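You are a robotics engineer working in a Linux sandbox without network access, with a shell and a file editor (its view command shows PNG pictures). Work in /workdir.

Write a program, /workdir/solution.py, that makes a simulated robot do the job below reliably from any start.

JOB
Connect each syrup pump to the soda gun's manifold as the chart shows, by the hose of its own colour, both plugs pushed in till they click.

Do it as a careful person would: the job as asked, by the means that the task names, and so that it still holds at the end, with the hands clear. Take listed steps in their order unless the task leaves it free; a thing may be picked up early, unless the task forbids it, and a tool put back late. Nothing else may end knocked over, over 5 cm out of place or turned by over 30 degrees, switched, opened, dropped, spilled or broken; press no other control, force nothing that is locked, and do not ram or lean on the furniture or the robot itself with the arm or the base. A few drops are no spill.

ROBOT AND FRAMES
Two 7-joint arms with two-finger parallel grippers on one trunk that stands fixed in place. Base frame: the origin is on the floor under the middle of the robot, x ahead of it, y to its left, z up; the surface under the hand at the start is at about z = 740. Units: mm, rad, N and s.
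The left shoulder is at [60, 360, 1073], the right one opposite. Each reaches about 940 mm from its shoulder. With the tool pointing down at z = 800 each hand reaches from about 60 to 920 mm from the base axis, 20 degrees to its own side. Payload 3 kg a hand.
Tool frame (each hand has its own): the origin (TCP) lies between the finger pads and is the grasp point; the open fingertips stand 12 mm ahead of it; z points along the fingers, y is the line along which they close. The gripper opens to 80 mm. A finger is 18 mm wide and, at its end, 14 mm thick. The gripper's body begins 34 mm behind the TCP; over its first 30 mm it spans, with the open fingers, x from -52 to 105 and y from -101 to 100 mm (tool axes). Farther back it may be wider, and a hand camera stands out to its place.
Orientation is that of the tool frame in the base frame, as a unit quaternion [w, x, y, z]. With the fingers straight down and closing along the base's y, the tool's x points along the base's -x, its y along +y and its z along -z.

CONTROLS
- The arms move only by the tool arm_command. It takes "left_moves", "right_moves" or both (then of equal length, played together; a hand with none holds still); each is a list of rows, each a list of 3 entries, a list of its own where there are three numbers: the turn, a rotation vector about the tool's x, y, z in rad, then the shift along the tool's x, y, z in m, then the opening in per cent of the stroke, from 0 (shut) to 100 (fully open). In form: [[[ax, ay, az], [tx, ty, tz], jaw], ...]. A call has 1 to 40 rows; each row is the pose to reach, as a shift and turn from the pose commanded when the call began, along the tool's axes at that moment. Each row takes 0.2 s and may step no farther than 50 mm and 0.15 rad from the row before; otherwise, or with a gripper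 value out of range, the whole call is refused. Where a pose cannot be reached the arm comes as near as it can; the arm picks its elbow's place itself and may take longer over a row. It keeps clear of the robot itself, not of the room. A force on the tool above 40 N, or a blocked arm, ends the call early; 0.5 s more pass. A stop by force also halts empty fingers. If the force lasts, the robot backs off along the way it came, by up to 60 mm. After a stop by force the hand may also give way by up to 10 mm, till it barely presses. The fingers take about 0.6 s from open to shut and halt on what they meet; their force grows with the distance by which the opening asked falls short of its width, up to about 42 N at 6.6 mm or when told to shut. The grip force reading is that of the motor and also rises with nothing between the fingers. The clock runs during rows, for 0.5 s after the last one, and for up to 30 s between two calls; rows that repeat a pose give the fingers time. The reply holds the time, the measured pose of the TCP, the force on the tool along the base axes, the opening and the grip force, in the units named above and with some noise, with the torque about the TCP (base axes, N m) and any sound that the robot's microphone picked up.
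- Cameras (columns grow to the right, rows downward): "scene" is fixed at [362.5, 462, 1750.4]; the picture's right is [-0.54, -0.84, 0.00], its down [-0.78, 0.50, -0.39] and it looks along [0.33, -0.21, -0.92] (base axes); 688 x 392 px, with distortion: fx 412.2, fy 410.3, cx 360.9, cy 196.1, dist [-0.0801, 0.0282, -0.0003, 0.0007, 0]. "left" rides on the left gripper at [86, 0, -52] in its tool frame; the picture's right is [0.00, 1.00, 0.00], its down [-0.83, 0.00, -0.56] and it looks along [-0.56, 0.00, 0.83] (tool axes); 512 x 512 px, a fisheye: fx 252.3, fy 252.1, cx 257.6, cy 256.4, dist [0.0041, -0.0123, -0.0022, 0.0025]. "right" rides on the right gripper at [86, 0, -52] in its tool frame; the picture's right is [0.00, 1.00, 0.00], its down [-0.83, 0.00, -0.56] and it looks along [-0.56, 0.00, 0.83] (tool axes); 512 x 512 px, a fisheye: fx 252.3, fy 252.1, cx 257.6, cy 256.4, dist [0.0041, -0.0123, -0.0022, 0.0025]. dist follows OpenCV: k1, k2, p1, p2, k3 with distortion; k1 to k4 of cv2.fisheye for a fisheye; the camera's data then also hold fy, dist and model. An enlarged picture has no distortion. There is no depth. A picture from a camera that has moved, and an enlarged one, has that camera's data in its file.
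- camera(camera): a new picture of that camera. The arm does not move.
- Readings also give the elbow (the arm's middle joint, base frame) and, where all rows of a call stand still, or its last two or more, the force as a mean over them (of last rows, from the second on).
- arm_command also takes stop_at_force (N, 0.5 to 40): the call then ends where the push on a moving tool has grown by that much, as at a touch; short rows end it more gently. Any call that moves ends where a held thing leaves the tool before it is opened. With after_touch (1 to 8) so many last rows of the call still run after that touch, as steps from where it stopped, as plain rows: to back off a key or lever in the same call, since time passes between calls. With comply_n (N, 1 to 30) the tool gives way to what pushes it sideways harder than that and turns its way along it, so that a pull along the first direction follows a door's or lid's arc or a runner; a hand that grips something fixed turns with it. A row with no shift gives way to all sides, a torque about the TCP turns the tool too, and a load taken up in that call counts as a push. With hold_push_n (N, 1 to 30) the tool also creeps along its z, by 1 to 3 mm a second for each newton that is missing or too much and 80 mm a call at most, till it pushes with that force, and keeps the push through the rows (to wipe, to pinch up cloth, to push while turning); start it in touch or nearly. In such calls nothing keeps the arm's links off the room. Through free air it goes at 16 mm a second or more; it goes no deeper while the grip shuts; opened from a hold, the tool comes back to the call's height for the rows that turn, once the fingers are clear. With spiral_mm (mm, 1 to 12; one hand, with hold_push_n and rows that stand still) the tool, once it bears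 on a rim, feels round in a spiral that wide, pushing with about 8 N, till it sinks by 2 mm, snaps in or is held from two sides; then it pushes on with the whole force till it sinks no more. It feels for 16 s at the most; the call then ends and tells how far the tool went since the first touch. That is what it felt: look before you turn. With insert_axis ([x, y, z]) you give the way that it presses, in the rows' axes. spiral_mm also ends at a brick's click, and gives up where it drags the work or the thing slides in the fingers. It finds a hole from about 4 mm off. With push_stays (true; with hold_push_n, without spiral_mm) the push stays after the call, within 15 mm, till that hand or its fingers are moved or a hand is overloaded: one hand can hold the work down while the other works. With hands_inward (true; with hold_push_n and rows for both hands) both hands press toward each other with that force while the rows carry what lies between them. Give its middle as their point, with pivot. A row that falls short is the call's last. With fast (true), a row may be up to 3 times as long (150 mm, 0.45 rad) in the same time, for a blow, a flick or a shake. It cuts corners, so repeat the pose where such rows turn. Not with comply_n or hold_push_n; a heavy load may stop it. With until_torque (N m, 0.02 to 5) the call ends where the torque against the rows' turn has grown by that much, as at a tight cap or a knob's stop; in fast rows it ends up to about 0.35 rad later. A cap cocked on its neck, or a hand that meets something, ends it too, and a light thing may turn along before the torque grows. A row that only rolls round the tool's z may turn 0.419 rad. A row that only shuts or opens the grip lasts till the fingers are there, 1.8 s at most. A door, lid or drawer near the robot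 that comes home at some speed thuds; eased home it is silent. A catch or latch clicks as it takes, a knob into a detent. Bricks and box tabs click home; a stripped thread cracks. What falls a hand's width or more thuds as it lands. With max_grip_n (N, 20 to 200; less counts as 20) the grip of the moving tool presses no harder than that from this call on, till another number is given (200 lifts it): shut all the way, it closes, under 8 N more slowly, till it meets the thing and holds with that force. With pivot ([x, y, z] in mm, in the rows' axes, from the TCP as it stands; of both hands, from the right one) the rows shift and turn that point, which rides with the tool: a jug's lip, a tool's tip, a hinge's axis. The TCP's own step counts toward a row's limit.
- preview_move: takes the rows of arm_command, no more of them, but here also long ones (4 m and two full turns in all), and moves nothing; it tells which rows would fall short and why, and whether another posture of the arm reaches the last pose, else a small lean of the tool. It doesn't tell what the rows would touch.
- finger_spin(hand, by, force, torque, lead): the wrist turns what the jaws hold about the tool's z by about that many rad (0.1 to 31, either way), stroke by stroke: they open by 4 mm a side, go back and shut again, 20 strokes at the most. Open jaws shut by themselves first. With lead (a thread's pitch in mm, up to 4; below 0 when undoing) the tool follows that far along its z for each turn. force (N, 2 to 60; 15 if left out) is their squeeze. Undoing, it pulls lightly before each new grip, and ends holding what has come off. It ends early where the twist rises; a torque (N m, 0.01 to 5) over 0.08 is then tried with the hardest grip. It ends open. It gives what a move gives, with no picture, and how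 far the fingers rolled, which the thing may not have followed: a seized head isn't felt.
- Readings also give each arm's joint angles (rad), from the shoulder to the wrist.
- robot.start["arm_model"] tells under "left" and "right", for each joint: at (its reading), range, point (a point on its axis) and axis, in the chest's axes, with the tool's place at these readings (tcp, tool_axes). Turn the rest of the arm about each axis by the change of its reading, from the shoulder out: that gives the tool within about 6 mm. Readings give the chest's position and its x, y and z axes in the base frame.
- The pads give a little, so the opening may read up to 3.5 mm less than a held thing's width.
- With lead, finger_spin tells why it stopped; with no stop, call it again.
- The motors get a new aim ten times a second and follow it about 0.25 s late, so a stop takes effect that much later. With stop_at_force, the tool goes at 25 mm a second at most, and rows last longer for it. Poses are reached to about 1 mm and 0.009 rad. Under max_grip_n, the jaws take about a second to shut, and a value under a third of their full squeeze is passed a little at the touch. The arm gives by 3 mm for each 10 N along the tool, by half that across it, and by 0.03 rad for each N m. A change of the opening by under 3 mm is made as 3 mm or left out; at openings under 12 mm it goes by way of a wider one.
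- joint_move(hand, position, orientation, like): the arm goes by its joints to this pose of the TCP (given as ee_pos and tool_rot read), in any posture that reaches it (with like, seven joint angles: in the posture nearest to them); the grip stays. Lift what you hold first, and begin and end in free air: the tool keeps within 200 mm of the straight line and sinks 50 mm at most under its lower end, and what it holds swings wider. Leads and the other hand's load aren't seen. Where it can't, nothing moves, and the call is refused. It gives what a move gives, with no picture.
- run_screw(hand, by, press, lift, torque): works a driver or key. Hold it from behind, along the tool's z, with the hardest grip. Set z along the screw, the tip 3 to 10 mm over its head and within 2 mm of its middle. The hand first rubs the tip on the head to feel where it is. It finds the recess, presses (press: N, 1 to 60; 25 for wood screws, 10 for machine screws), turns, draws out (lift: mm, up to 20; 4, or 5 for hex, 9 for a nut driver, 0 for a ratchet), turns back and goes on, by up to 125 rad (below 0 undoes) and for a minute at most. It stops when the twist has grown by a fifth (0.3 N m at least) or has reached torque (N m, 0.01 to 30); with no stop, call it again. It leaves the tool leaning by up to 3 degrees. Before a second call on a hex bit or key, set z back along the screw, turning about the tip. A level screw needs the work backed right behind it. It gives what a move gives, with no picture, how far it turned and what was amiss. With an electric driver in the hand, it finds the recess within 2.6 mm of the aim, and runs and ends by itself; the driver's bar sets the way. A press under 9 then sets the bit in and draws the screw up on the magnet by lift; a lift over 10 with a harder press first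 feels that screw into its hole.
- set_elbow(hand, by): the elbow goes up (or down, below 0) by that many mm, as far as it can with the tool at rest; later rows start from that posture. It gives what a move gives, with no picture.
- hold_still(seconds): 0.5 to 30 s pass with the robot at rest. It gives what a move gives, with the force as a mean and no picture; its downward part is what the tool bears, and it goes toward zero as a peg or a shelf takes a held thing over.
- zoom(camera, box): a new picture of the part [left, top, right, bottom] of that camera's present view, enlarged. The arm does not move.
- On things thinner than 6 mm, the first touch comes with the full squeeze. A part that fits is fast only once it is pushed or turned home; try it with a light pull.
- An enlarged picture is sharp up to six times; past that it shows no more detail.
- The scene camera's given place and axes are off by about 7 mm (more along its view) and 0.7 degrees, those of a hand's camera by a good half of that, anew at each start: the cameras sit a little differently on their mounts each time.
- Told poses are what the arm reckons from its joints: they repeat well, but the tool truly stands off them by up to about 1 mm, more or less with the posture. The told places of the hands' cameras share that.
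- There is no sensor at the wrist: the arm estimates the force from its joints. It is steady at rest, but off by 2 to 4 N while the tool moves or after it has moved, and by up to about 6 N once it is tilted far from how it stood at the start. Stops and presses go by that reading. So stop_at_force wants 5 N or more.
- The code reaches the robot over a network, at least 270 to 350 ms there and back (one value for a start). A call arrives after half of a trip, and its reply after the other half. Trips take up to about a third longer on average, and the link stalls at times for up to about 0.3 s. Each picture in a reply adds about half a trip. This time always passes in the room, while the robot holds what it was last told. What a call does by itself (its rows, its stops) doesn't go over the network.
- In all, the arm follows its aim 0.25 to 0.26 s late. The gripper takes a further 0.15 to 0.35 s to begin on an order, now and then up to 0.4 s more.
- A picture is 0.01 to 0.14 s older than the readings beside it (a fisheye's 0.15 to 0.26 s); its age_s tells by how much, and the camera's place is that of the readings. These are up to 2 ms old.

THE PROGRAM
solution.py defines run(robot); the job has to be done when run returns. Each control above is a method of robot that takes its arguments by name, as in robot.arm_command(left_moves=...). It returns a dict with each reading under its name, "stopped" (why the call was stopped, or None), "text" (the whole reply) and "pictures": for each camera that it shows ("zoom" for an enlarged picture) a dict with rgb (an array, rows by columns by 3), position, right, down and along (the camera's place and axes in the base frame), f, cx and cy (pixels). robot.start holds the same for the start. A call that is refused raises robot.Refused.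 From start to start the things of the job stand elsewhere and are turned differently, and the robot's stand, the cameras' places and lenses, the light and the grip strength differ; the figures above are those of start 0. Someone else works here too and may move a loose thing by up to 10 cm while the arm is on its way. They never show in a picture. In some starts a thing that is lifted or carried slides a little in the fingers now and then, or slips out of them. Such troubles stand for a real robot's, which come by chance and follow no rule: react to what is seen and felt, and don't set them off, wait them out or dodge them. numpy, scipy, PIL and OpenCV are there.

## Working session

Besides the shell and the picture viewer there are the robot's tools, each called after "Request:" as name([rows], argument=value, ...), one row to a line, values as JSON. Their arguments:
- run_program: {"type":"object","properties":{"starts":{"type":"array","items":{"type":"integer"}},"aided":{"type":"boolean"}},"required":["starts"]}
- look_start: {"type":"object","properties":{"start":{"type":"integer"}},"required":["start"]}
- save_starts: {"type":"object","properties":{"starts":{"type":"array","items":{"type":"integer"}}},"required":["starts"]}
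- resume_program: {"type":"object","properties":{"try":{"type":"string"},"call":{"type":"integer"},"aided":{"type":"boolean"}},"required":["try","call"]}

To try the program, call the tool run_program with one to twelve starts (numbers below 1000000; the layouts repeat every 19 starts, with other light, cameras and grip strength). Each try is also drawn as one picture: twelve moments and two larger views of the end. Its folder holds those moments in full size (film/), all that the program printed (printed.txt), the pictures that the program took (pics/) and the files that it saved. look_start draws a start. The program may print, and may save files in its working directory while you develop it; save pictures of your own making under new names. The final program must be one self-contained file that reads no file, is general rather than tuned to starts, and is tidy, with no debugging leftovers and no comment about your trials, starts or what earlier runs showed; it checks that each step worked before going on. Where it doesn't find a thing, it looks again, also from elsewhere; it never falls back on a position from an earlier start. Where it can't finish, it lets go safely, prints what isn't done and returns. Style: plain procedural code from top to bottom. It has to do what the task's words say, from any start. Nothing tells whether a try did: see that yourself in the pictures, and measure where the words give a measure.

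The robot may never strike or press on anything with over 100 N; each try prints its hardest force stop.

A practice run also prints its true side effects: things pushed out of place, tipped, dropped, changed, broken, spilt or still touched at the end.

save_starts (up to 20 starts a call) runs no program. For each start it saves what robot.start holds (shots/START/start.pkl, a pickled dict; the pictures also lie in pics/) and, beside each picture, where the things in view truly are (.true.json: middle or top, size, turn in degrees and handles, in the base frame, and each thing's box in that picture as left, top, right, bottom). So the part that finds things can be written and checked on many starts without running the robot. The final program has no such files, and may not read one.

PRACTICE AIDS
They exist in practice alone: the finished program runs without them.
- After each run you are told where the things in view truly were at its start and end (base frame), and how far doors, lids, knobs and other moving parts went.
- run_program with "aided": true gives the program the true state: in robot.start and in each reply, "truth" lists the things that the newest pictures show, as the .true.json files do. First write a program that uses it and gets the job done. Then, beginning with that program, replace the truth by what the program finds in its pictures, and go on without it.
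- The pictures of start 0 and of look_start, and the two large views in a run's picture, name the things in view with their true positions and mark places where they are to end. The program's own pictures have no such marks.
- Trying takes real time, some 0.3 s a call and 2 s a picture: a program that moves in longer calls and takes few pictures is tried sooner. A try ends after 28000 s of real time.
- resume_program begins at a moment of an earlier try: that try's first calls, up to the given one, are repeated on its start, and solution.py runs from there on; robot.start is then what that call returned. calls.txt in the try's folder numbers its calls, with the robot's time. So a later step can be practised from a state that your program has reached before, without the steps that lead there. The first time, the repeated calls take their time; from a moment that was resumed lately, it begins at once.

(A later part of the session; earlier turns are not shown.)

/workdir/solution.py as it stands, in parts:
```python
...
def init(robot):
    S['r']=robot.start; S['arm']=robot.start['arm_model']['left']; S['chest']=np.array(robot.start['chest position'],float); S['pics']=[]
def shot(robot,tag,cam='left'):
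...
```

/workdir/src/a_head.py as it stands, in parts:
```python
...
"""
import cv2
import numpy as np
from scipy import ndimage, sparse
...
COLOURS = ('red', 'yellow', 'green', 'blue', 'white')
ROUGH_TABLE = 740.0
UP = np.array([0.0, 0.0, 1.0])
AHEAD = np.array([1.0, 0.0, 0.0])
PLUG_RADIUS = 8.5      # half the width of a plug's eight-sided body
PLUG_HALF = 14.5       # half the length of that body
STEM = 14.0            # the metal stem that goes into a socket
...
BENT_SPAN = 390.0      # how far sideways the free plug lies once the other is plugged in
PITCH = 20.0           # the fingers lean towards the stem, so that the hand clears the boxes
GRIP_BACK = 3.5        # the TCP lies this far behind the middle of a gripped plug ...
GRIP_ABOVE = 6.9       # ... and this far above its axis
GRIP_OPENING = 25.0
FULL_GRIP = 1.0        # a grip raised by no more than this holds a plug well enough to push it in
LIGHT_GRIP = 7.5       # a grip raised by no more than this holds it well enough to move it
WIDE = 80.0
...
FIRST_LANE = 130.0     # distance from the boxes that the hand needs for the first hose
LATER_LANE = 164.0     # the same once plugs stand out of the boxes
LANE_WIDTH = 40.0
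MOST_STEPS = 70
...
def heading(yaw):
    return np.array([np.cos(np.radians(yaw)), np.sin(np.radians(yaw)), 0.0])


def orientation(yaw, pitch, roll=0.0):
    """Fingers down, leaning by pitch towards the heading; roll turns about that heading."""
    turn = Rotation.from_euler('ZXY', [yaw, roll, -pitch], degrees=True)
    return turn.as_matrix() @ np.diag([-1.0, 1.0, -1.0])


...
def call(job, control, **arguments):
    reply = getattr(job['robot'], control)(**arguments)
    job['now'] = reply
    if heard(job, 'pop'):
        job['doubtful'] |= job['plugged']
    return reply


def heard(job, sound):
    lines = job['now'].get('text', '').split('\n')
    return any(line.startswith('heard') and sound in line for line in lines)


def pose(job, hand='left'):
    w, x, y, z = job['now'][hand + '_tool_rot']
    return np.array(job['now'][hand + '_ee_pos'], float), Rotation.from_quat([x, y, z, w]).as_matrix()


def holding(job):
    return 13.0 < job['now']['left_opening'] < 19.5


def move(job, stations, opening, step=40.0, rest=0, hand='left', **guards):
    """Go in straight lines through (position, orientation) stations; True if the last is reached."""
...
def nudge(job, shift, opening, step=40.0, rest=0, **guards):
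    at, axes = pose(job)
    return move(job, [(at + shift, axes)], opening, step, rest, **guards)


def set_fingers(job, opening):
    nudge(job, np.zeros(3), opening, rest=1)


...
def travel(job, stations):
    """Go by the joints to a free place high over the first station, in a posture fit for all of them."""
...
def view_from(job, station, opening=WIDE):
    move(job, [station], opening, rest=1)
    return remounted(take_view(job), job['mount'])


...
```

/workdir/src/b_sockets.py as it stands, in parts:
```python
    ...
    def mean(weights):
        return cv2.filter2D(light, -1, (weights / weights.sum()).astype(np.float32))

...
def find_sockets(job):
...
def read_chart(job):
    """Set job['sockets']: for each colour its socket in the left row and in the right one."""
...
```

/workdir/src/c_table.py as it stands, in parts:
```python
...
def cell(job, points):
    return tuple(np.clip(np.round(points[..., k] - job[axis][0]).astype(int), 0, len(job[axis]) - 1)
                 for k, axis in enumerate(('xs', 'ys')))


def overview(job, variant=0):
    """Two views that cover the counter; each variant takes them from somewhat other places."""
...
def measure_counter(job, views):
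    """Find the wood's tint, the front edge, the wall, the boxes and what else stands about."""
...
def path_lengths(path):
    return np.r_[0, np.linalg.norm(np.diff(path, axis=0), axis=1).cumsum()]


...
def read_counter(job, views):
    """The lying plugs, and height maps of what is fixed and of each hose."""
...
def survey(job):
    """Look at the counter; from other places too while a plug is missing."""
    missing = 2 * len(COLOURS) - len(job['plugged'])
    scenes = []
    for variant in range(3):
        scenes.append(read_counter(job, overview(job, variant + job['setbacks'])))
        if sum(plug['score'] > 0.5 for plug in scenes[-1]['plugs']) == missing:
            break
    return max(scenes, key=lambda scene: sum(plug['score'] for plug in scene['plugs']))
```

View /workdir/v/a.png

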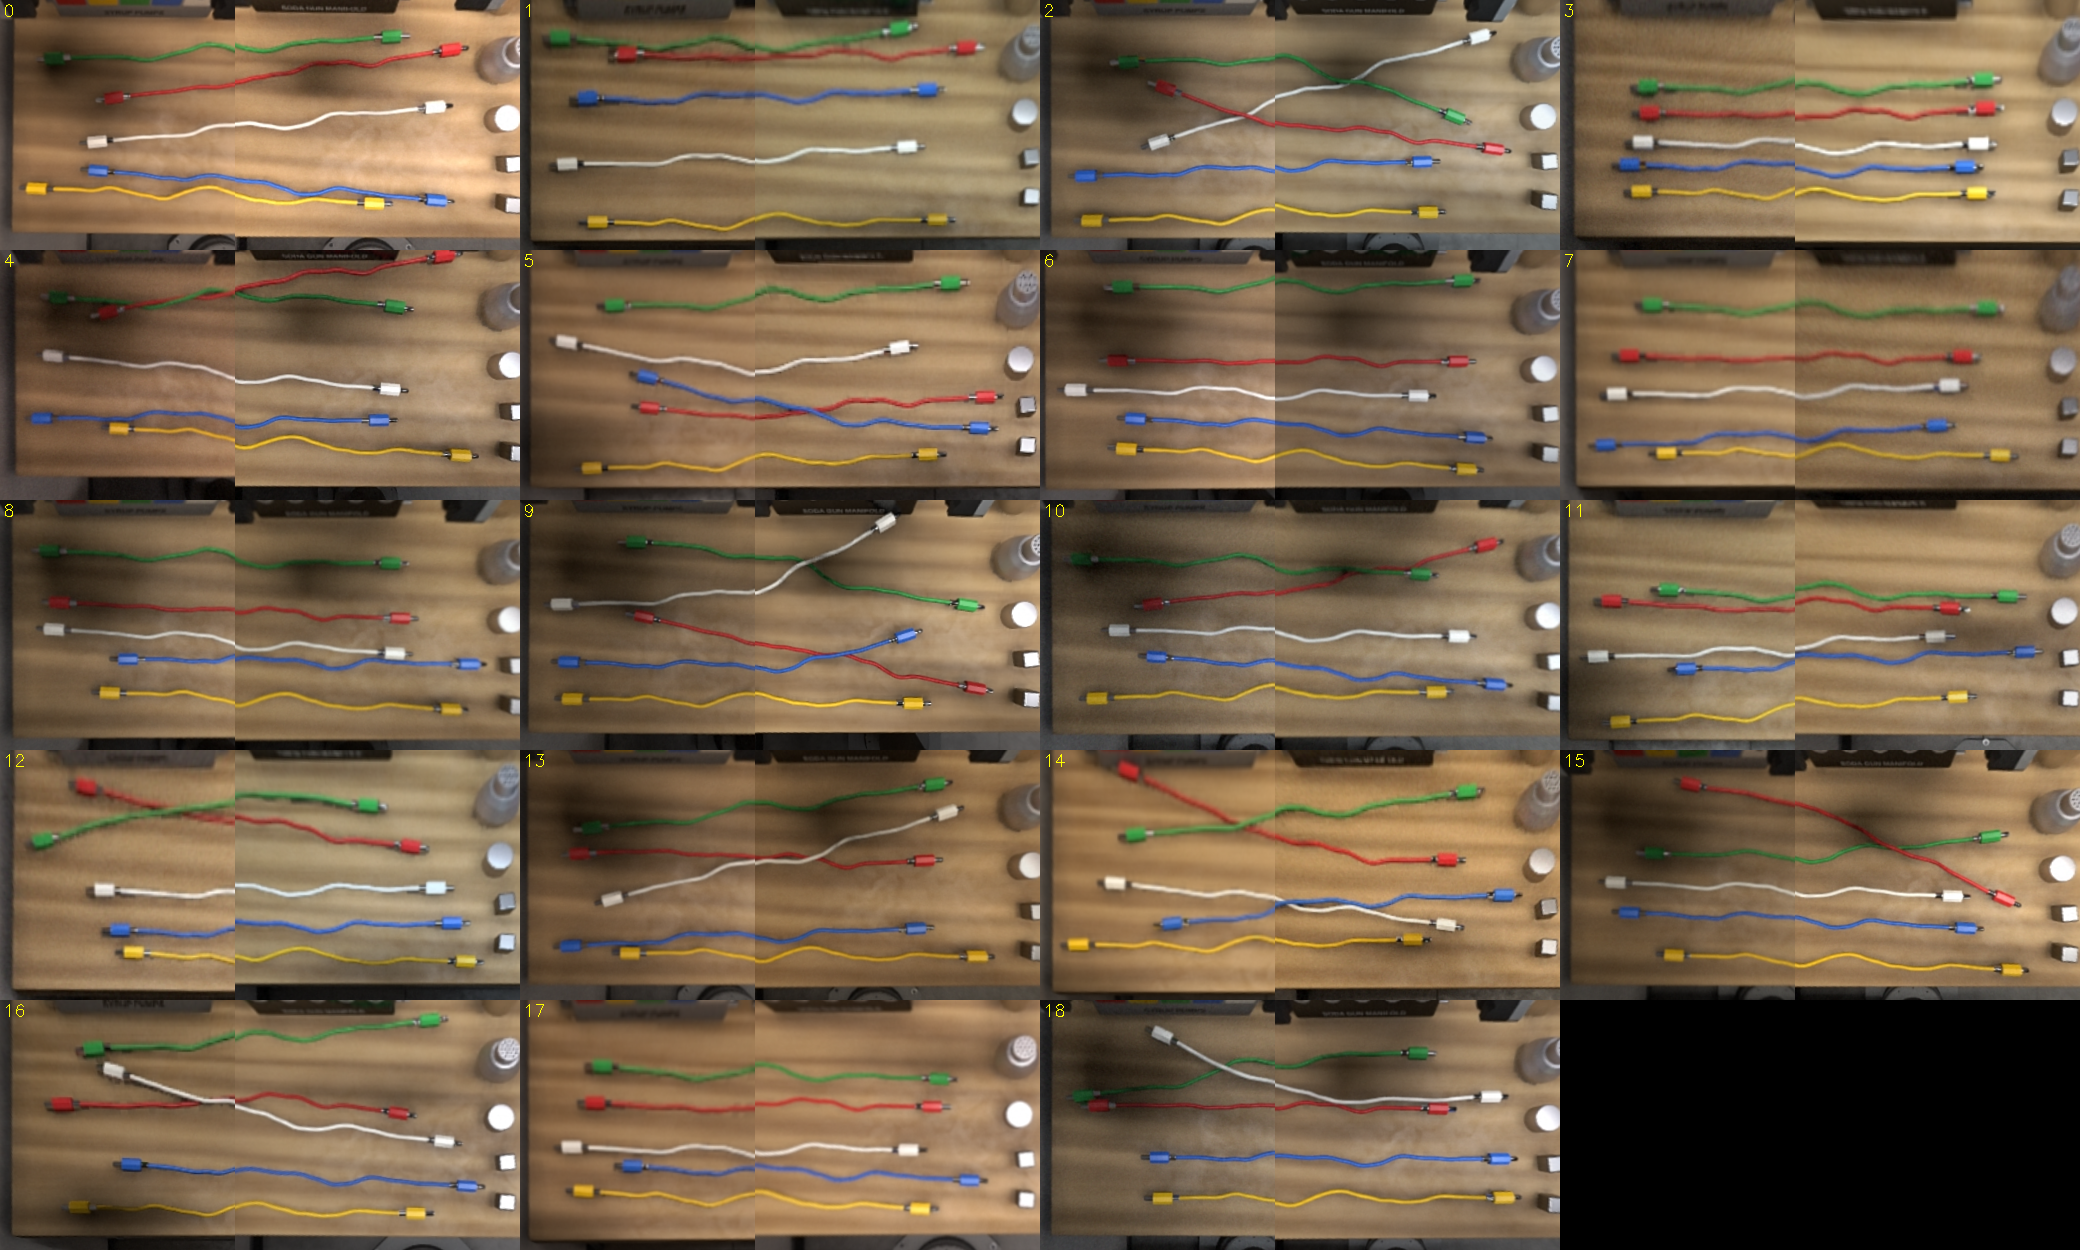

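```bash
cd /workdir; cat > src/d_plan.py <<'E'
# ---------------------------------------------------------------- room for the hand

def hand_points(opening):
    """Points on the underside and flanks of the fingers, the gripper, its camera and the wrist."""
    points = [(x, side * (opening / 2 + y), z) for z, thickness in ((12, 14), (2, 14), (-7, 14), (-16, 20), (-25, 25))
              for x in np.linspace(-9, 9, 5) for y in np.linspace(0, thickness, 5) for side in (1, -1)]
    points += [(x, y, z) for z, half in ((-35, 19), (-60, 22), (-85, 25), (-110, 27))
               for x in (-half, 0, half) for y in np.linspace(-102, 102, 25)]
    points += [(x, y, z) for x in (-35, -52) for y in (-22, 0, 22) for z in (-48, -88)]
    points += [(x, y, z) for x, z in ((50, -62), (75, -60), (97, -50), (112, -68)) for y in (-15, 0, 15)]
    points += [70 * heading(angle) - 200 * UP for angle in range(0, 360, 30)]
    return np.array(points, float)


OPEN_HAND, SHUT_HAND = hand_points(GRIP_OPENING), hand_points(0)


def overlap(job, heights, station, hand=OPEN_HAND):
    """How far the hand at this station would have to rise to be clear of a height map."""
    points = station[0] + hand @ station[1].T
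    return (heights[cell(job, points)] + job['table'] - points[:, 2]).max()


def way_is_clear(job, heights, start, end, hand=OPEN_HAND):
    return all(overlap(job, heights, (start[0] + part * (end[0] - start[0]), (start, end)[round(part)][1]), hand) <= 0
               for part in np.linspace(0, 1, 8))


def obstacles(scene, own, margin):
    """The height map of everything but one hose, widened by a margin."""
    hoses = np.max([heights for colour, heights in scene['hoses'].items() if colour != own], 0)
    return np.maximum(scene['fixed'], ndimage.maximum_filter(hoses, 2 * margin + 1))


def fingertip_drop(pitch):
    """How far the lowest edge of a finger lies below the TCP."""
    return 12 * np.cos(np.radians(pitch)) + 9 * abs(np.sin(np.radians(pitch)))


def grip_station(plug, pitch=PITCH, roll=0.0, along=0.0, lift=0.0):
    """The hand round a lying plug, with the fingertips 1 mm plus the lift over the counter."""
    upward = -orientation(plug['yaw'], 0, roll)[:, 2]
    above = fingertip_drop(pitch) + 1 + lift - PLUG_RADIUS
    at = plug['at'] + (along - GRIP_BACK * pitch / PITCH) * heading(plug['yaw']) + above * upward / upward[2]
    return at, orientation(plug['yaw'], pitch, roll)


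def light_grip(job, heights, plug):
    """The arguments of grip_station that get the most hold on a plug; None if there is no room."""
    choices = []
    for pitch, roll, along in product((0, PITCH, -12), (0, 12, -12), (0, 7, -7)):
        lift = max(0, overlap(job, heights, grip_station(plug, pitch, roll, along)) + 0.5)
        if lift <= LIGHT_GRIP - abs(roll) / 6:
            choices.append((lift + abs(pitch) / 20 + abs(roll) / 3 + abs(along) / 3, pitch, roll, along, lift))
    return min(choices)[1:] if choices else None


def depth(job, point):
    """How far a point lies in front of the boxes."""
    return job['face'] - point[0]


def outward(plug):
    return 1 if plug['side'] == 0 else -1


def half_plugged(job, plug):
    return (plug['colour'], 1 - plug['side']) in job['plugged']


def free_place(job, scene, plug, lane, grip):
    """The nearest place, from this lane on, where the plug lies flat and can be gripped fully."""
    heights = obstacles(scene, plug['colour'], 4)
    anchor = plug['path'][min(110, len(plug['path']) - 1)]
    pulls = (0, 15, -15) if half_plugged(job, plug) else (0, 20, 40, 60)

    def bearing(point):
        return np.degrees(np.arctan2(point[1] - anchor[1], point[0] - anchor[0]))
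    choices = []
    for x, pull in product(np.arange(job['face'] - lane, job['front'] + 24, -4), pulls):
        at = np.array([x, plug['at'][1] + pull * outward(plug), plug['at'][2]])
        place = dict(plug, at=at, yaw=plug['yaw'] + bearing(at) - bearing(plug['at']))
        distance = np.linalg.norm(at - plug['at'])
        if distance < 14 or not way_is_clear(job, scene['fixed'], *(grip_station(p, *grip[:3], 20) for p in (plug, place))):
            continue
        bed = heights[cell(job, at + np.outer(np.arange(-30, 31, 3), heading(place['yaw'])))]
        crossed = heights[cell(job, np.linspace(plug['at'], at, 40))] > 0
        tight = max(bed.max(), overlap(job, heights, grip_station(place)) - FULL_GRIP, 0)
        if tight < 15:
            choices.append((distance + abs(pull) / 2 + 40 * (np.diff(crossed * 1) > 0).sum() + 200 * (tight > 0), len(choices), place))
    return min(choices)[2] if choices else None


# ---------------------------------------------------------------- choosing a step
# A step is (what to do, the plug that it serves, where the fingers come down, further arguments).

def connect_steps(job, scene, plug):
    if overlap(job, obstacles(scene, plug['colour'], 1), grip_station(plug)) <= FULL_GRIP:
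        yield connect, plug, plug['at'], ()


def shift_steps(job, scene, plug, lane):
    grip = light_grip(job, obstacles(scene, plug['colour'], 1), plug)
    place = grip and free_place(job, scene, plug, lane, grip)
    if place:
        yield shift, plug, plug['at'], (grip, place)


def rake_steps(job, scene, plug, lane):
    """Strokes that hook the hose from behind and draw it from the boxes; those near the plug first."""
    heights, axes, path = obstacles(scene, None, 1), orientation(0, PITCH), plug['path']
    slopes = np.gradient(ndimage.uniform_filter1d(path, 9, 0, mode='nearest'), axis=0)
    wanted = max(25, (lane - depth(job, plug['at'])) / 1.1)
    strokes = []
    for point, length, slope in list(zip(path, path_lengths(path), slopes))[::2]:
        goal = min(depth(job, point) + wanted, max(lane + 35, depth(job, point) + 60), job['face'] - job['front'] - 30)
        if abs(slope[1]) < abs(slope[0]) or goal < depth(job, point) + 15:
            continue
        for behind in (15, 13, 18, 22, 27, 33, 40):
            start = np.array([point[0] + behind, point[1], job['table'] + fingertip_drop(PITCH) + 1.5])
            end = np.r_[job['face'] - goal + 10, start[1:]]
            if overlap(job, heights, (start, axes), SHUT_HAND) <= 0 and way_is_clear(job, scene['fixed'], (start, axes), (end, axes), SHUT_HAND):
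                strokes.append((abs(length - 45) + 3 * abs(behind - 15), len(strokes), start, end))
                break
    for _, _, start, end in sorted(strokes):
        yield rake, plug, start, (start, end)


def room_steps(job, scene, plug, lane):
    yield from shift_steps(job, scene, plug, lane)
    yield from islice(rake_steps(job, scene, plug, lane), 0, 9, 4)


def least_lane(job, plug, first):
    """The depth that a plug must have, and the depth that it is taken to if it has not."""
    lane = FIRST_LANE if plug['colour'] == first and not job['plugged'] else LATER_LANE
    return lane - 14, lane


def crowded(job, scene, first):
    """(plug, lane) for those too near the boxes or in the way of such ones, the outermost first."""
    moves = []
    for side in (0, 1):
        taken = 0
        for plug in sorted((p for p in scene['plugs'] if p['side'] == side), key=lambda p: depth(job, p['at'])):
            least, lane = least_lane(job, plug, first)
            lane = min(max(lane, taken + LANE_WIDTH), job['face'] - job['front'] - 28)
            if depth(job, plug['at']) < min(max(least, taken + 24), lane - 14):
                moves.append((plug, lane))
                taken = lane
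    return sorted(moves, key=lambda item: -item[1])


def next_hose(job, scene):
    """The plugs of the hose to work on: one that is half done, else one that lies near and on top."""
    def lateness(colour):
        ends = [plug for plug in scene['plugs'] if plug['colour'] == colour]
        return (np.mean([depth(job, plug['at']) for plug in ends]) + 70 * (scene['under'][colour] > 2)
                + (len(ends) == 1) * (-1000 if half_plugged(job, ends[0]) else 1000))
    colour = min(sorted({plug['colour'] for plug in scene['plugs']}), key=lateness)
    return [plug for plug in scene['plugs'] if plug['colour'] == colour]


def trouble_after(job, scene, plug, other):
    """How awkwardly the other plug of a hose will lie once this one is plugged in."""
    y = job['sockets'][plug['colour'], plug['side']][1] + outward(other) * BENT_SPAN
    after = dict(other, at=np.array([other['at'][0], y, other['at'][2]]), yaw=90 * outward(other))
    blocked = overlap(job, obstacles(scene, plug['colour'], 6), grip_station(after))
    pushed = max(0, outward(other) * (y - other['at'][1]))
    return pushed + 40 * (blocked > FULL_GRIP) + 100 * (blocked > LIGHT_GRIP) + 300 * (y > job['wall'] - 40)


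def possible_steps(job, scene):
    """Every step that would help, the most useful first."""
    ends = next_hose(job, scene)
    colour = ends[0]['colour']
    if not half_plugged(job, ends[0]):
        for plug, lane in crowded(job, scene, colour):
            yield from room_steps(job, scene, plug, lane)
    if len(ends) == 2:
        troubles = [trouble_after(job, scene, *pair) for pair in (ends, ends[::-1])]
        ends = [ends[k] for k in np.argsort(troubles) if troubles[k] < min(troubles) + 100]
    for plug in ends:
        yield from connect_steps(job, scene, plug)
    for plug in ends:
        yield from shift_steps(job, scene, plug, least_lane(job, plug, colour)[1])
    for plug, other in product(ends, scene['plugs']):
        if (other['colour'] != colour and other['side'] == plug['side']
                and overlap(job, scene['hoses'][other['colour']], grip_station(plug)) > FULL_GRIP):
            yield from room_steps(job, scene, other, max(LATER_LANE, depth(job, plug['at']) + LANE_WIDTH))
    for plug in ends:
        yield from rake_steps(job, scene, plug, least_lane(job, plug, colour)[1])
    for plug in scene['plugs']:
        yield from connect_steps(job, scene, plug)


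def choose_step(job, scene):
    """The first step not yet tried at that spot; failing that, the one tried least."""
    repeats = []
    for step in possible_steps(job, scene):
        tries = sum(done[0] is step[0] and done[1]['colour'] == step[1]['colour']
                    and np.linalg.norm(done[2] - step[2]) < 10 for done in job['steps'])
        if not tries:
            return step
        repeats.append((tries, len(repeats), step))
    return min(repeats)[2] if repeats else None


E
cat > src/e_act.py <<'E'
# ---------------------------------------------------------------- moving plugs and hoses

def come_down(job, station, opening):
    """Lower the hand gently; returns how far short of the station something stopped it."""
    at, axes = station
    if move(job, [(at + 20 * UP, axes)], opening, 10, stop_at_force=12):
        move(job, [station], opening, 2.5, 1, stop_at_force=8)
    return pose(job)[0][2] - at[2]


def let_go(job, opening=GRIP_OPENING):
    set_fingers(job, opening)
    nudge(job, 70 * UP, opening)


def touch_counter(job, scene):
    """Feel the counter's height with the shut fingers, on a bare spot."""
    near = (job['xs'] < job['face'] - 70)[:, None] & (job['ys'] > job['rows'][1, 1]) & (job['ys'] < job['rows'][0, 1])
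    room = ndimage.distance_transform_edt(job['counter'] & (obstacles(scene, None, 0) == 0)) * near
    i, j = np.unravel_index(room.argmax(), room.shape)
    at, axes = np.array([job['xs'][i], job['ys'][j], job['table'] + fingertip_drop(PITCH)]), orientation(0, PITCH)
    travel(job, [(at + 60 * UP, axes), (at, axes)])
    move(job, [(at + 60 * UP, axes), (at + 15 * UP, axes)], 0, rest=1)
    touched = not nudge(job, -30 * UP, 0, 1, stop_at_force=6)
    height = pose(job)[0][2] - fingertip_drop(PITCH)
    nudge(job, 70 * UP, 0)
    if not touched:
        raise RuntimeError('the counter is not where it should be')
    job['table'] = height


def pick_up(job, plug, grip, onward, slack):
    """Look at a plug again from close by and grip it; its place in the tool frame, or None."""
    at, axes = grip_station(plug, *grip)
    travel(job, [(at + 80 * UP, axes), (at, axes)] + onward)
    seen = fit_plug(job, view_from(job, (at + 80 * UP, axes), GRIP_OPENING), plug)
    if seen['score'] < 0.45 or np.linalg.norm(seen['at'] - plug['at']) > 7:
        return None
    short = come_down(job, grip_station(seen, *grip), GRIP_OPENING)
    if short <= slack:
        set_fingers(job, 0)
        if holding(job):
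            at, axes = pose(job)
            return axes.T @ (seen['at'] - at) * [1, 0, 1]
    let_go(job)
    return None


def put_down(job, place, pitch, offset):
    axes = orientation(place['yaw'], pitch)
    at = place['at'] - axes @ offset
    if move(job, [(at + 25 * UP, axes)], 0, 20) and holding(job):
        come_down(job, (at, axes), 0)
    held = holding(job)
    let_go(job)
    return held


def shift(job, plug, grip, place):
    """Lift a plug a little and lay it down at a better place."""
    offset = pick_up(job, plug, grip, [grip_station(place, grip[0])], LIGHT_GRIP + 1.5 - grip[3])
    if offset is None:
        return False
    nudge(job, 22 * UP, 0, 11)
    return put_down(job, place, grip[0], offset)


def rake(job, plug, start, end):
    """Set the shut fingers down behind a hose and draw them towards the robot."""
    axes = orientation(0, PITCH)
    travel(job, [(start + 100 * UP, axes), (start, axes), (end, axes)])
    move(job, [(start + 100 * UP, axes)], 0, rest=1)
    landed = come_down(job, (start, axes), 0) < 2.5
    if landed:
        move(job, [(end, axes)], 0, 10, stop_at_force=10)
    at = pose(job)[0] + 3 * landed * AHEAD
    move(job, [(at, axes), (at + 100 * UP, axes)], 0)
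    return landed


# ---------------------------------------------------------------- plugging in

def socket_station(job, key, offset, gap):
    """The hand with a plug's body this far from its socket; near the wall it leans away."""
    socket = job['sockets'][key]
    axes = orientation(0, PITCH, 10 if job['wall'] - socket[1] < 115 else 0)
    return socket - (PLUG_HALF + gap) * AHEAD - axes @ offset, axes


def way_to_socket(job, key, offset, start):
    """Up, clear of the wall, round to face the boxes, and down to just before the socket."""
    ready, axes = socket_station(job, key, offset, STEM + 10)

    def high(at, back=0.0, off_wall=0.0):
        return np.array([at[0] - back, min(at[1], job['wall'] - off_wall), job['table'] + 102])
    return [(high(start[0]), start[1]), (high(start[0], 0, 130), start[1]), (high(ready, 45, 130), axes),
            (high(ready, 45), axes), (ready - 6 * AHEAD, axes), (ready, axes)]


def gap_left(job, key, offset):
    return socket_station(job, key, offset, 0)[0][0] - pose(job)[0][0]


def push_home(job, key, offset):
    """Push the held plug in, harder each time, feeling round if it bears on the rim; True at the click."""
    for force in (12, 28, 36):
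        nudge(job, (gap_left(job, key, offset) + 10) * AHEAD, 0, 2, stop_at_force=force)
        if not heard(job, 'snap') and holding(job) and gap_left(job, key, offset) > STEM - 4:
            nudge(job, np.zeros(3), 0, rest=1, hold_push_n=14, spiral_mm=6, insert_axis=(pose(job)[1].T @ AHEAD).tolist())
        if heard(job, 'snap'):
            return True
        if not holding(job) or gap_left(job, key, offset) > STEM - 4:
            break
    return False


def leave_socket(job):
    set_fingers(job, GRIP_OPENING - 1)
    at, axes = pose(job)
    move(job, [(at + [-12, 0, 40], axes), (at + [-70, 0, 120], axes)], GRIP_OPENING - 1)


def press_again(job, key):
    """Take a new grip on a plug that sits in its socket and push; 'clicked', 'firm', or None if it is gone."""
    offset = orientation(0, PITCH).T @ [GRIP_BACK, 0, -GRIP_ABOVE]
    at, axes = socket_station(job, key, offset, 5)
    if np.linalg.norm(pose(job)[0] - at) > 20:
        travel(job, [(at + 90 * UP, axes), (at, axes)])
        move(job, [(at + 90 * UP, axes)], GRIP_OPENING - 1)
        come_down(job, (at, axes), GRIP_OPENING - 1)
    for _ in range(2):
        set_fingers(job, GRIP_OPENING - 1)
        move(job, [(at, axes)], GRIP_OPENING - 1, 3, 1, stop_at_force=8)
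        set_fingers(job, 0)
        if not holding(job):
            return None
        if push_home(job, key, offset):
            return 'clicked'
        if gap_left(job, key, offset) > 2:
            break
    return 'firm'


def connect(job, plug):
    """Pick a plug up and push it into its socket; if it will not click, lay it back."""
    key, start = (plug['colour'], plug['side']), grip_station(plug)
    offset = pick_up(job, plug, (), way_to_socket(job, key, start[1].T @ (plug['at'] - start[0]), start), 1.5)
    if offset is None:
        return False
    way = way_to_socket(job, key, offset, pose(job))
    if move(job, way, 0, 25, 1) and holding(job):
        clicked = push_home(job, key, offset)
        if not clicked and holding(job) and gap_left(job, key, offset) < STEM - 4:
            clicked = press_again(job, key) == 'clicked'
        if clicked:
            job['plugged'].add(key)
            leave_socket(job)
            return True
        if holding(job):
            move(job, way[::-1], 0, 20)
    if holding(job):
        move(job, way[:1], 0, 20)
        put_down(job, plug, PITCH, offset)
    else:
        leave_socket(job)
    return False


def check_doubtful(job):
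    """After the sound of a plug coming loose, make sure of every plug that was in."""
    for key in sorted(job['doubtful']):
        if not press_again(job, key):
            job['plugged'].discard(key)
        leave_socket(job)
        job['doubtful'].discard(key)


# ---------------------------------------------------------------- the job

def prepare(job):
    """Park the right hand, find the sockets, read the chart and measure the counter."""
    move(job, [(np.array([400.0, -420.0, 1080.0]), pose(job, 'right')[1])], WIDE, hand='right')
    find_sockets(job)
    views = overview(job)
    measure_counter(job, views)
    touch_counter(job, read_counter(job, views))
    read_chart(job)


def work(job):
    for _ in range(MOST_STEPS):
        check_doubtful(job)
        scene = survey(job)
        if len(job['plugged']) == 2 * len(COLOURS) and not job['doubtful']:
            return
        step = choose_step(job, scene) if scene['plugs'] else None
        if step:
            action, plug, _, arguments = step
            job['steps'].append(step)
        if not step or not action(job, plug, *arguments):
            job['setbacks'] += 1


def stand_clear(job):
    """Lay down whatever is still held and lift the hand out of the way."""
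    if holding(job):
        at, axes = pose(job)
        at[0] = min(at[0], job['face'] - LATER_LANE)
        move(job, [(at, axes)], 0, 20)
        come_down(job, (np.r_[at[:2], job['table'] + fingertip_drop(PITCH) + 1], axes), 0)
        let_go(job)
    at, axes = pose(job)
    move(job, [(np.r_[at[:2], max(at[2], job['table'] + 220)], axes)], GRIP_OPENING)


def run(robot):
    job = dict(robot=robot, now=robot.start, arm=robot.start['arm_model']['left'],
               chest=np.array(robot.start['chest position'], float), table=ROUGH_TABLE, face=630.0, wall=560.0,
               names={0: 'left', 1: 'right'}, plugged=set(), doubtful=set(), steps=[], setbacks=0)
    try:
        prepare(job)
        work(job)
    except (RuntimeError, robot.Refused) as trouble:
        print('Stopped:', trouble)
    stand_clear(job)
    undone = [f"{colour} hose at its {job['names'][side]} end" for colour, side in product(COLOURS, (0, 1))
              if (colour, side) not in job['plugged'] - job['doubtful']]
    print('Not connected: ' + ', '.join(undone) if undone else 'All five hoses are connected.')
E
python3 - <<'E'
s=open('/workdir/src/a_head.py').read()
s=s.replace('import cv2\nimport numpy as np','from itertools import islice, product\n\nimport cv2\nimport numpy as np')
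open('/workdir/src/a_head.py','w').write(s)
E
cat > src/z_dev.py <<'E'


# ================================================================ DEV ONLY
import pickle as _pickle, time as _time, traceback as _tb
_LOG = open('log.txt', 'w')
_D = dict(events=[], truth=None)
def _log(*a): print(*a, file=_LOG, flush=True)
def _r(v, n=1): return np.round(np.asarray(v, float), n).tolist()
def _small(v):
    return dict(v, rgb=np.clip(v['rgb'], 0, 255).astype(np.uint8))
def _state(job):
    return {k: (set(v) if isinstance(v, set) else v) for k, v in job.items() if k in ('table','face','wall','plugged','doubtful','setbacks','mount','rows','wood','xs','ys','front','sockets','names','arm','chest')}
def _save(kind, job, **k):
    with open('ev.pkl', 'ab') as f: _pickle.dump(dict(kind=kind, n=_D.get('n', 0), time=job['now']['time'], state=_state(job), truth=_D['truth'], now={a: b for a, b in job['now'].items() if a not in ('pictures', 'truth', 'arm_model')}, **k), f)
_call = call
def call(job, control, **a):
    r = _call(job, control, **a)
    _D['n'] = _D.get('n', 0) + 1
    ex = [l[:150] for l in r['text'].split('\n') if not l.startswith(('time', 'left_', 'right_', 'chest', 'right joints', 'left joints', 'truth'))]
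    g = {k: v for k, v in a.items() if k in ('stop_at_force', 'spiral_mm', 'max_grip_n')}
    _log('  ', _D['n'], control[:5], list(g.values()) or '', 't', r['time'], r['left_ee_pos'], 'F', r['left_contact_force'], 'o', r['left_opening'], 'elb', round(r['left_elbow'][1]), ex or '')
    return r
def take_view(job):
    r = job['robot'].camera(camera='left')
    _D['n'] = _D.get('n', 0) + 1
    _D['truth'] = r.get('truth')
    picture = r['pictures']['left']
    v = dict(rgb=np.asarray(picture['rgb'], np.float32), at=np.array(picture['position'], float),
             axes=np.array([picture['right'], picture['down'], picture['along']], float),
             lens=(picture['f'], picture['fy'], picture['cx'], picture['cy']), dist=np.array(picture['dist']))
    _save('view', job, view=_small(v), who=[f.name for f in _tb.extract_stack()][-6:-1])
    return v
def _pl(job, p): return f"{p['colour'][0]}{p['side']}({depth(job, p['at']):.0f},{p['at'][1]:.0f},{p['yaw']:.0f},{p['score']:.2f})"
def _wrap(name, before=None, after=None):
    f = globals()[name]
    def g(*a, **k):
        if before: before(*a, **k)
        r = f(*a, **k)
        if after: after(r, *a, **k)
        return r
    g.__name__ = name
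    globals()[name] = g
_wrap('find_sockets', after=lambda r, job: _log('ROWS', _r(job['rows']), 'mount', _r(job['mount'], 3)))
_wrap('measure_counter', after=lambda r, job, v: _log('COUNTER front', job['front'], 'wall', job['wall'], 'wood', _r(job['wood'], 2)))
_wrap('touch_counter', after=lambda r, job, s: _log('TABLE', job['table']))
_wrap('read_chart', after=lambda r, job: _log('CHART', {k: _r(v[1], 0) for k, v in job['sockets'].items()}))
_wrap('read_counter', after=lambda r, job, v: _log('SCENE', ' '.join(_pl(job, p) for p in r['plugs']), {c[0]: int(n) for c, n in r['under'].items() if n}))
for _n in ('connect', 'shift', 'rake'):
    _wrap(_n, before=lambda job, plug, *a, _n=_n: _log('STEP', len(job['steps']), _n, _pl(job, plug), [(_pl(job, x) if isinstance(x, dict) else _r(x)) for x in a]),
          after=lambda r, *a: _log('  => OK' if r else '  => FAILED'))
_wrap('pick_up', after=lambda r, *a: _log('   offset', r if r is None else _r(r)))
_fit = fit_plug
def fit_plug(job, view, plug):
    r = _fit(job, view, plug)
    if _tb.extract_stack()[-2].name == 'pick_up': _log('   hover', _pl(job, r), _r(r['at'] - plug['at']))
    return r
_wrap('push_home', before=lambda job, key, off: take_view(job), after=lambda r, job, key, off: _log('   push', r, 'gap', _r(gap_left(job, key, off))))
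_run = run
def run(robot):
    try: _run(robot)
    except Exception:
        _log(_tb.format_exc()); print(_tb.format_exc()[-600:])
    _log('CPU', _time.process_time())
E
cat > build.sh <<'E'
#!/bin/bash
cd /workdir
python3 - "$1" <<'P'
import sys
parts=[open(f'src/{n}.py').read().strip('\n') for n in ('a_head','b_sockets','c_table','d_plan','e_act')]
s='\n\n\n'.join(parts)+'\n'
open('prog.py','w').write(s)
open('solution.py','w').write(s if sys.argv[1]=='final' else s+open('src/z_dev.py').read())
P
python3 -m pyflakes prog.py 2>/dev/null; python3 -c "import prog"; wc -l prog.py
E
chmod +x build.sh; ./build.sh dev
```

```text
1109 prog.py
```

Request:
run_program(starts=[3], aided=true)

```text
start 3: the program ran to its end; ended at 792 s after 372 calls; force stops 0; side effects: none; picture: runs/010_start3/film.png
truly, at the start (base frame, mm): red hose middle [634.0, 189.0, 744.0]; red hose plug middle [628.0, 442.0, 748.0], turned 1.0 degrees; red hose plug middle [641.0, -64.0, 748.0], turned -179.0 degrees; yellow hose middle [512.0, 201.0, 744.0]; yellow hose plug middle [510.0, 454.0, 748.0], turned 1.0 degrees; yellow hose plug middle [514.0, -52.0, 748.0], turned -179.0 degrees; green hose middle [674.0, 192.0, 744.0]; green hose plug middle [666.0, 445.0, 748.0], turned 2.0 degrees; green hose plug middle [683.0, -61.0, 748.0], turned -178.0 degrees; blue hose middle [552.0, 218.0, 744.0]; blue hose plug middle [550.0, 471.0, 748.0], turned 0.0 degrees; blue hose plug middle [553.0, -35.0, 748.0], turned -180.0 degrees; white hose middle [586.0, 199.0, 744.0]; white hose plug middle [583.0, 452.0, 748.0], turned 0.0 degrees; white hose plug middle [588.0, -54.0, 748.0], turned -180.0 degrees; steel cube middle [502.0, -185.0, 752.0],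 turned -94.0 degrees
truly, at the end (base frame, mm): red hose middle [667.0, 292.0, 770.0]; red hose plug middle [768.0, 458.0, 790.0], turned -90.0 degrees; red hose plug middle [768.0, 125.0, 790.0], turned -90.0 degrees; yellow hose middle [647.0, 289.0, 771.0]; yellow hose plug middle [768.0, 414.0, 790.0], turned -90.0 degrees; yellow hose plug middle [768.0, 165.0, 790.0], turned -90.0 degrees; green hose middle [665.0, 208.0, 765.0]; green hose plug middle [768.0, 370.0, 790.0], turned -90.0 degrees; green hose plug middle [768.0, 45.0, 790.0], turned -90.0 degrees; blue hose middle [662.0, 166.0, 775.0]; blue hose plug middle [768.0, 326.0, 790.0], turned -90.0 degrees; blue hose plug middle [768.0, 5.0, 790.0], turned -90.0 degrees; white hose middle [642.0, 182.0, 765.0]; white hose plug middle [768.0, 282.0, 790.0], turned -90.0 degrees; white hose plug middle [768.0, 85.0, 790.0], turned -90.0 degrees; soda gun middle [912.0, 169.0, 757.0], turned -90.0 degrees
All five hoses are connected.
```

```bash
cd /workdir; ls -la runs/010_start3; grep -v '^   [0-9]' runs/010_start3/log.txt | cut -c1-250
```

```text
total 64148
drwxr-xr-x  4 agent agent     4096 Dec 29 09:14 .
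drwxr-xr-x 20 agent agent     4096 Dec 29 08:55 ..
-rw-r--r--  1 agent agent     8319 Jan  1  1970 calls.txt
-rw-r--r--  1 agent agent 64166398 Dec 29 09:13 ev.pkl
drwxr-xr-x  2 agent agent     4096 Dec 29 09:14 film
-rw-r--r--  1 agent agent  1386091 Jan  1  1970 film.png
-rw-r--r--  1 agent agent    32137 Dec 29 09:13 log.txt
drwxr-xr-x  2 agent agent     4096 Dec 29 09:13 pics
-rw-r--r--  1 agent agent       30 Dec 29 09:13 printed.txt
-rw-r--r--  1 agent agent    58137 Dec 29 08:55 solution.py
ROWS [[778.9, 368.8, 789.3, 43.2], [779.1, 83.9, 789.2, 39.3]] mount [0.699, 0.075, -0.253, -0.003, -0.005, 0.0]
COUNTER front 447.0 wall 558.0 wood [0.18, -0.27]
SCENE r0(151,438,93,0.90) r1(138,-61,-87,0.83) y0(268,449,91,0.91) y1(263,-50,-89,0.80) g0(113,440,91,0.85) g1(97,-58,-86,0.81) b0(228,467,91,0.88) b1(224,-31,-90,0.84) w0(195,448,91,0.91) w1(191,-52,-88,0.87) {}
TABLE 739.7455072606381
CHART {('red', 0): 455.0, ('red', 1): 123.0, ('yellow', 0): 412.0, ('yellow', 1): 162.0, ('green', 0): 369.0, ('green', 1): 45.0, ('blue', 0): 326.0, ('blue', 1): 5.0, ('white', 0): 282.0, ('white', 1): 84.0}
SCENE r0(151,438,91,0.92) r1(138,-61,-88,0.85) y0(268,450,90,0.92) y1(263,-50,-90,0.78) g0(113,440,91,0.84) g1(96,-58,-86,0.79) b0(228,467,90,0.89) b1(224,-32,-90,0.84) w0(195,448,92,0.91) w1(191,-53,-87,0.87) {}
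STEP 1 shift y1(263,-50,-90,0.78) [[0.0, 0.0, 0.0, 0.0], 'y1(290,-50,-97,0.78)']
   hover y1(265,-52,-91,0.56) [-2.0, -1.2, 0.0]
   offset [0.1, -0.0, 4.4]
  => OK
SCENE r0(151,438,92,0.90) r1(138,-61,-87,0.84) y0(268,450,90,0.93) y1(287,-49,-96,0.81) g0(113,440,92,0.83) g1(97,-58,-86,0.79) b0(228,467,90,0.91) b1(224,-32,-90,0.84) w0(195,448,91,0.91) w1(191,-52,-90,0.87) {}
STEP 2 shift b1(224,-32,-90,0.84) [[20.0, -12.0, -7.0, 4.7], 'b1(250,-92,-95,0.84)']
   hover b1(227,-34,-90,0.83) [-2.3, -2.2, 0.0]
   offset [-5.6, -0.0, 16.1]
  => OK
SCENE r0(151,438,92,0.91) r1(138,-61,-88,0.84) y0(268,450,91,0.92) y1(287,-49,-96,0.81) g0(113,440,92,0.83) g1(97,-58,-86,0.78) b0(229,408,90,0.90) b1(247,-89,-96,0.83) w0(195,447,91,0.91) w1(191,-52,-90,0.86) {}
STEP 3 shift w1(191,-52,-90,0.86) [[0.0, 0.0, 0.0, 0.0], 'w1(210,-52,-95,0.86)']
   hover w1(193,-53,-90,0.63) [-1.9, -0.7, 0.0]
   offset [-0.2, 0.0, 4.9]
  => OK
SCENE r0(151,438,92,0.91) r1(138,-61,-87,0.84) y0(268,450,91,0.92) y1(287,-49,-96,0.81) g0(113,440,93,0.83) g1(97,-58,-87,0.80) b0(229,408,89,0.89) b1(247,-89,-97,0.83) w0(195,447,91,0.91) w1(208,-52,-93,0.86) {}
STEP 4 shift r0(151,438,92,0.91) [[0.0, 0.0, -7.0, 0.0], 'r0(218,478,107,0.91)']
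   hover r0(152,439,91,0.91) [-0.6, 1.6, 0.0]
   offset [-7.1, -0.0, 4.5]
  => OK
SCENE r0(214,478,103,0.90) r1(136,-15,-85,0.85) y0(268,450,91,0.93) y1(287,-49,-96,0.82) g0(113,441,90,0.84) g1(97,-58,-87,0.79) b0(229,408,89,0.89) b1(247,-90,-97,0.83) w0(191,449,92,0.90) w1(208,-51,-93,0.87) {'w': 30}
STEP 5 shift r1(136,-15,-85,0.85) [[0.0, 0.0, 0.0, 0.0], 'r1(170,-15,-94,0.85)']
   hover r1(137,-16,-85,0.78) [-0.8, -0.4, 0.0]
   offset [0.3, 0.0, 4.8]
  => OK
SCENE r0(214,479,101,0.90) r1(169,-16,-93,0.79) y0(268,450,91,0.93) y1(287,-48,-96,0.81) g0(113,440,91,0.85) g1(96,-58,-86,0.78) b0(229,408,89,0.89) b1(247,-89,-97,0.82) w0(191,449,91,0.90) w1(208,-51,-93,0.87) {'w': 39}
STEP 6 shift g0(113,440,91,0.85) [[0.0, 0.0, 0.0, 0.0], 'g0(130,440,95,0.85)']
   hover g0(113,441,91,0.86) [-0.3, 1.1, 0.0]
   offset [-0.5, 0.0, 4.2]
  => OK
SCENE r0(214,479,101,0.89) r1(169,-16,-93,0.78) y0(268,450,91,0.92) y1(287,-49,-95,0.82) g0(130,439,94,0.85) g1(96,-58,-86,0.78) b0(229,408,89,0.88) b1(247,-90,-97,0.83) w0(192,448,91,0.90) w1(208,-51,-93,0.87) {'w': 41}
STEP 7 shift g1(96,-58,-86,0.78) [[0.0, 0.0, 0.0, 0.0], 'g1(130,-58,-95,0.78)']
   hover g1(97,-60,-88,0.75) [-0.7, -1.4, 0.0]
   offset [0.0, -0.0, 4.5]
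  => OK
SCENE r0(214,478,102,0.89) r1(169,-16,-93,0.80) y0(268,449,91,0.92) y1(287,-49,-97,0.82) g0(130,439,95,0.85) g1(129,-58,-93,0.79) b0(229,407,89,0.89) b1(247,-89,-97,0.83) w0(192,448,91,0.91) w1(208,-51,-93,0.87) {'w': 41}
STEP 8 connect g1(129,-58,-93,0.79) []
   hover g1(130,-60,-95,0.79) [-1.2, -2.4, 0.0]
   offset [-0.3, 0.0, 7.1]
   push True gap -2.3
  => OK
SCENE r0(214,479,102,0.90) r1(169,-16,-93,0.79) y0(268,450,91,0.92) y1(287,-49,-97,0.81) g0(124,442,72,0.86) b0(228,408,88,0.87) b1(247,-89,-97,0.83) w0(191,449,90,0.90) w1(208,-51,-94,0.87) {'r': 35, 'w': 43}
STEP 9 connect g0(124,442,72,0.86) []
   hover g0(125,443,72,0.87) [-0.4, 1.3, 0.0]
   offset [-0.9, 0.0, 7.9]
   push True gap 0.1
  => OK
SCENE r0(214,479,102,0.89) r1(169,-16,-93,0.80) y0(268,450,91,0.93) y1(287,-49,-95,0.81) b0(229,408,89,0.89) b1(247,-89,-97,0.82) w0(192,449,91,0.91) w1(208,-51,-93,0.87) {'w': 41}
STEP 10 connect r1(169,-16,-93,0.80) []
   hover r1(170,-17,-93,0.85) [-1.5, -1.5, 0.0]
   offset [-1.6, 0.0, 8.0]
   push True gap -2.2
  => OK
SCENE r0(213,506,86,0.90) y0(268,450,91,0.93) y1(287,-49,-96,0.80) b0(229,408,90,0.84) b1(247,-89,-97,0.83) w0(191,449,90,0.90) w1(208,-51,-93,0.87) {'w': 11}
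STEP 11 connect r0(213,506,86,0.90) []
   hover r0(214,509,87,0.91) [-1.3, 2.6, 0.0]
   offset [-1.4, -0.0, 7.8]
   push True gap -1.6
  => OK
SCENE y0(268,450,90,0.93) y1(287,-49,-96,0.82) b0(229,408,89,0.89) b1(247,-89,-96,0.83) w0(191,449,89,0.91) w1(208,-51,-93,0.87) {}
STEP 12 connect w1(208,-51,-93,0.87) []
   hover w1(210,-52,-94,0.73) [-2.0, -1.0, 0.0]
   offset [-0.2, -0.0, 7.4]
   push True gap -1.9
  => OK
SCENE y0(268,450,90,0.93) y1(287,-49,-95,0.81) b0(229,408,89,0.89) b1(247,-90,-97,0.82) w0(190,467,79,0.90) {}
STEP 13 connect w0(190,467,79,0.90) []
   hover w0(191,469,78,0.82) [-1.2, 2.5, 0.0]
   offset [-0.7, -0.0, 7.0]
   push True gap -1.2
  => OK
SCENE y0(268,450,91,0.93) y1(287,-48,-96,0.82) b0(229,408,89,0.89) b1(247,-89,-97,0.83) {}
STEP 14 connect b1(247,-89,-97,0.83) []
   hover b1(250,-93,-95,0.80) [-2.9, -3.9, 0.0]
   offset [-0.4, 0.0, 8.3]
   push True gap -2.5
  => OK
SCENE y0(268,450,91,0.92) y1(287,-49,-95,0.81) b0(236,381,90,0.90) {}
STEP 15 connect b0(236,381,90,0.90) []
   hover b0(238,382,91,0.86) [-1.8, 1.1, 0.0]
   offset [-1.1, -0.0, 7.3]
   push True gap -0.4
  => OK
SCENE y0(268,450,91,0.91) y1(287,-49,-95,0.82) {}
STEP 16 connect y0(268,450,91,0.91) []
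   hover y0(270,452,90,0.88) [-1.3, 1.8, 0.0]
   offset [-1.4, 0.0, 8.0]
   push True gap -1.1
  => OK
SCENE y1(295,55,-105,0.88) {}
STEP 17 shift y1(295,55,-105,0.88) [[0.0, 0.0, -7.0, 0.0], 'y1(280,55,-101,0.88)']
   hover y1(298,54,-105,0.69) [-3.0, -1.4, 0.0]
   offset [-6.7, 0.0, 4.3]
  => OK
SCENE y1(278,57,-101,0.86) {}
STEP 18 connect y1(278,57,-101,0.86) []
   hover y1(281,54,-100,0.76) [-3.0, -3.4, 0.0]
   offset [-1.1, 0.0, 8.1]
   push True gap -5.3
  => OK
SCENE  {}
CPU 69.529935342
```

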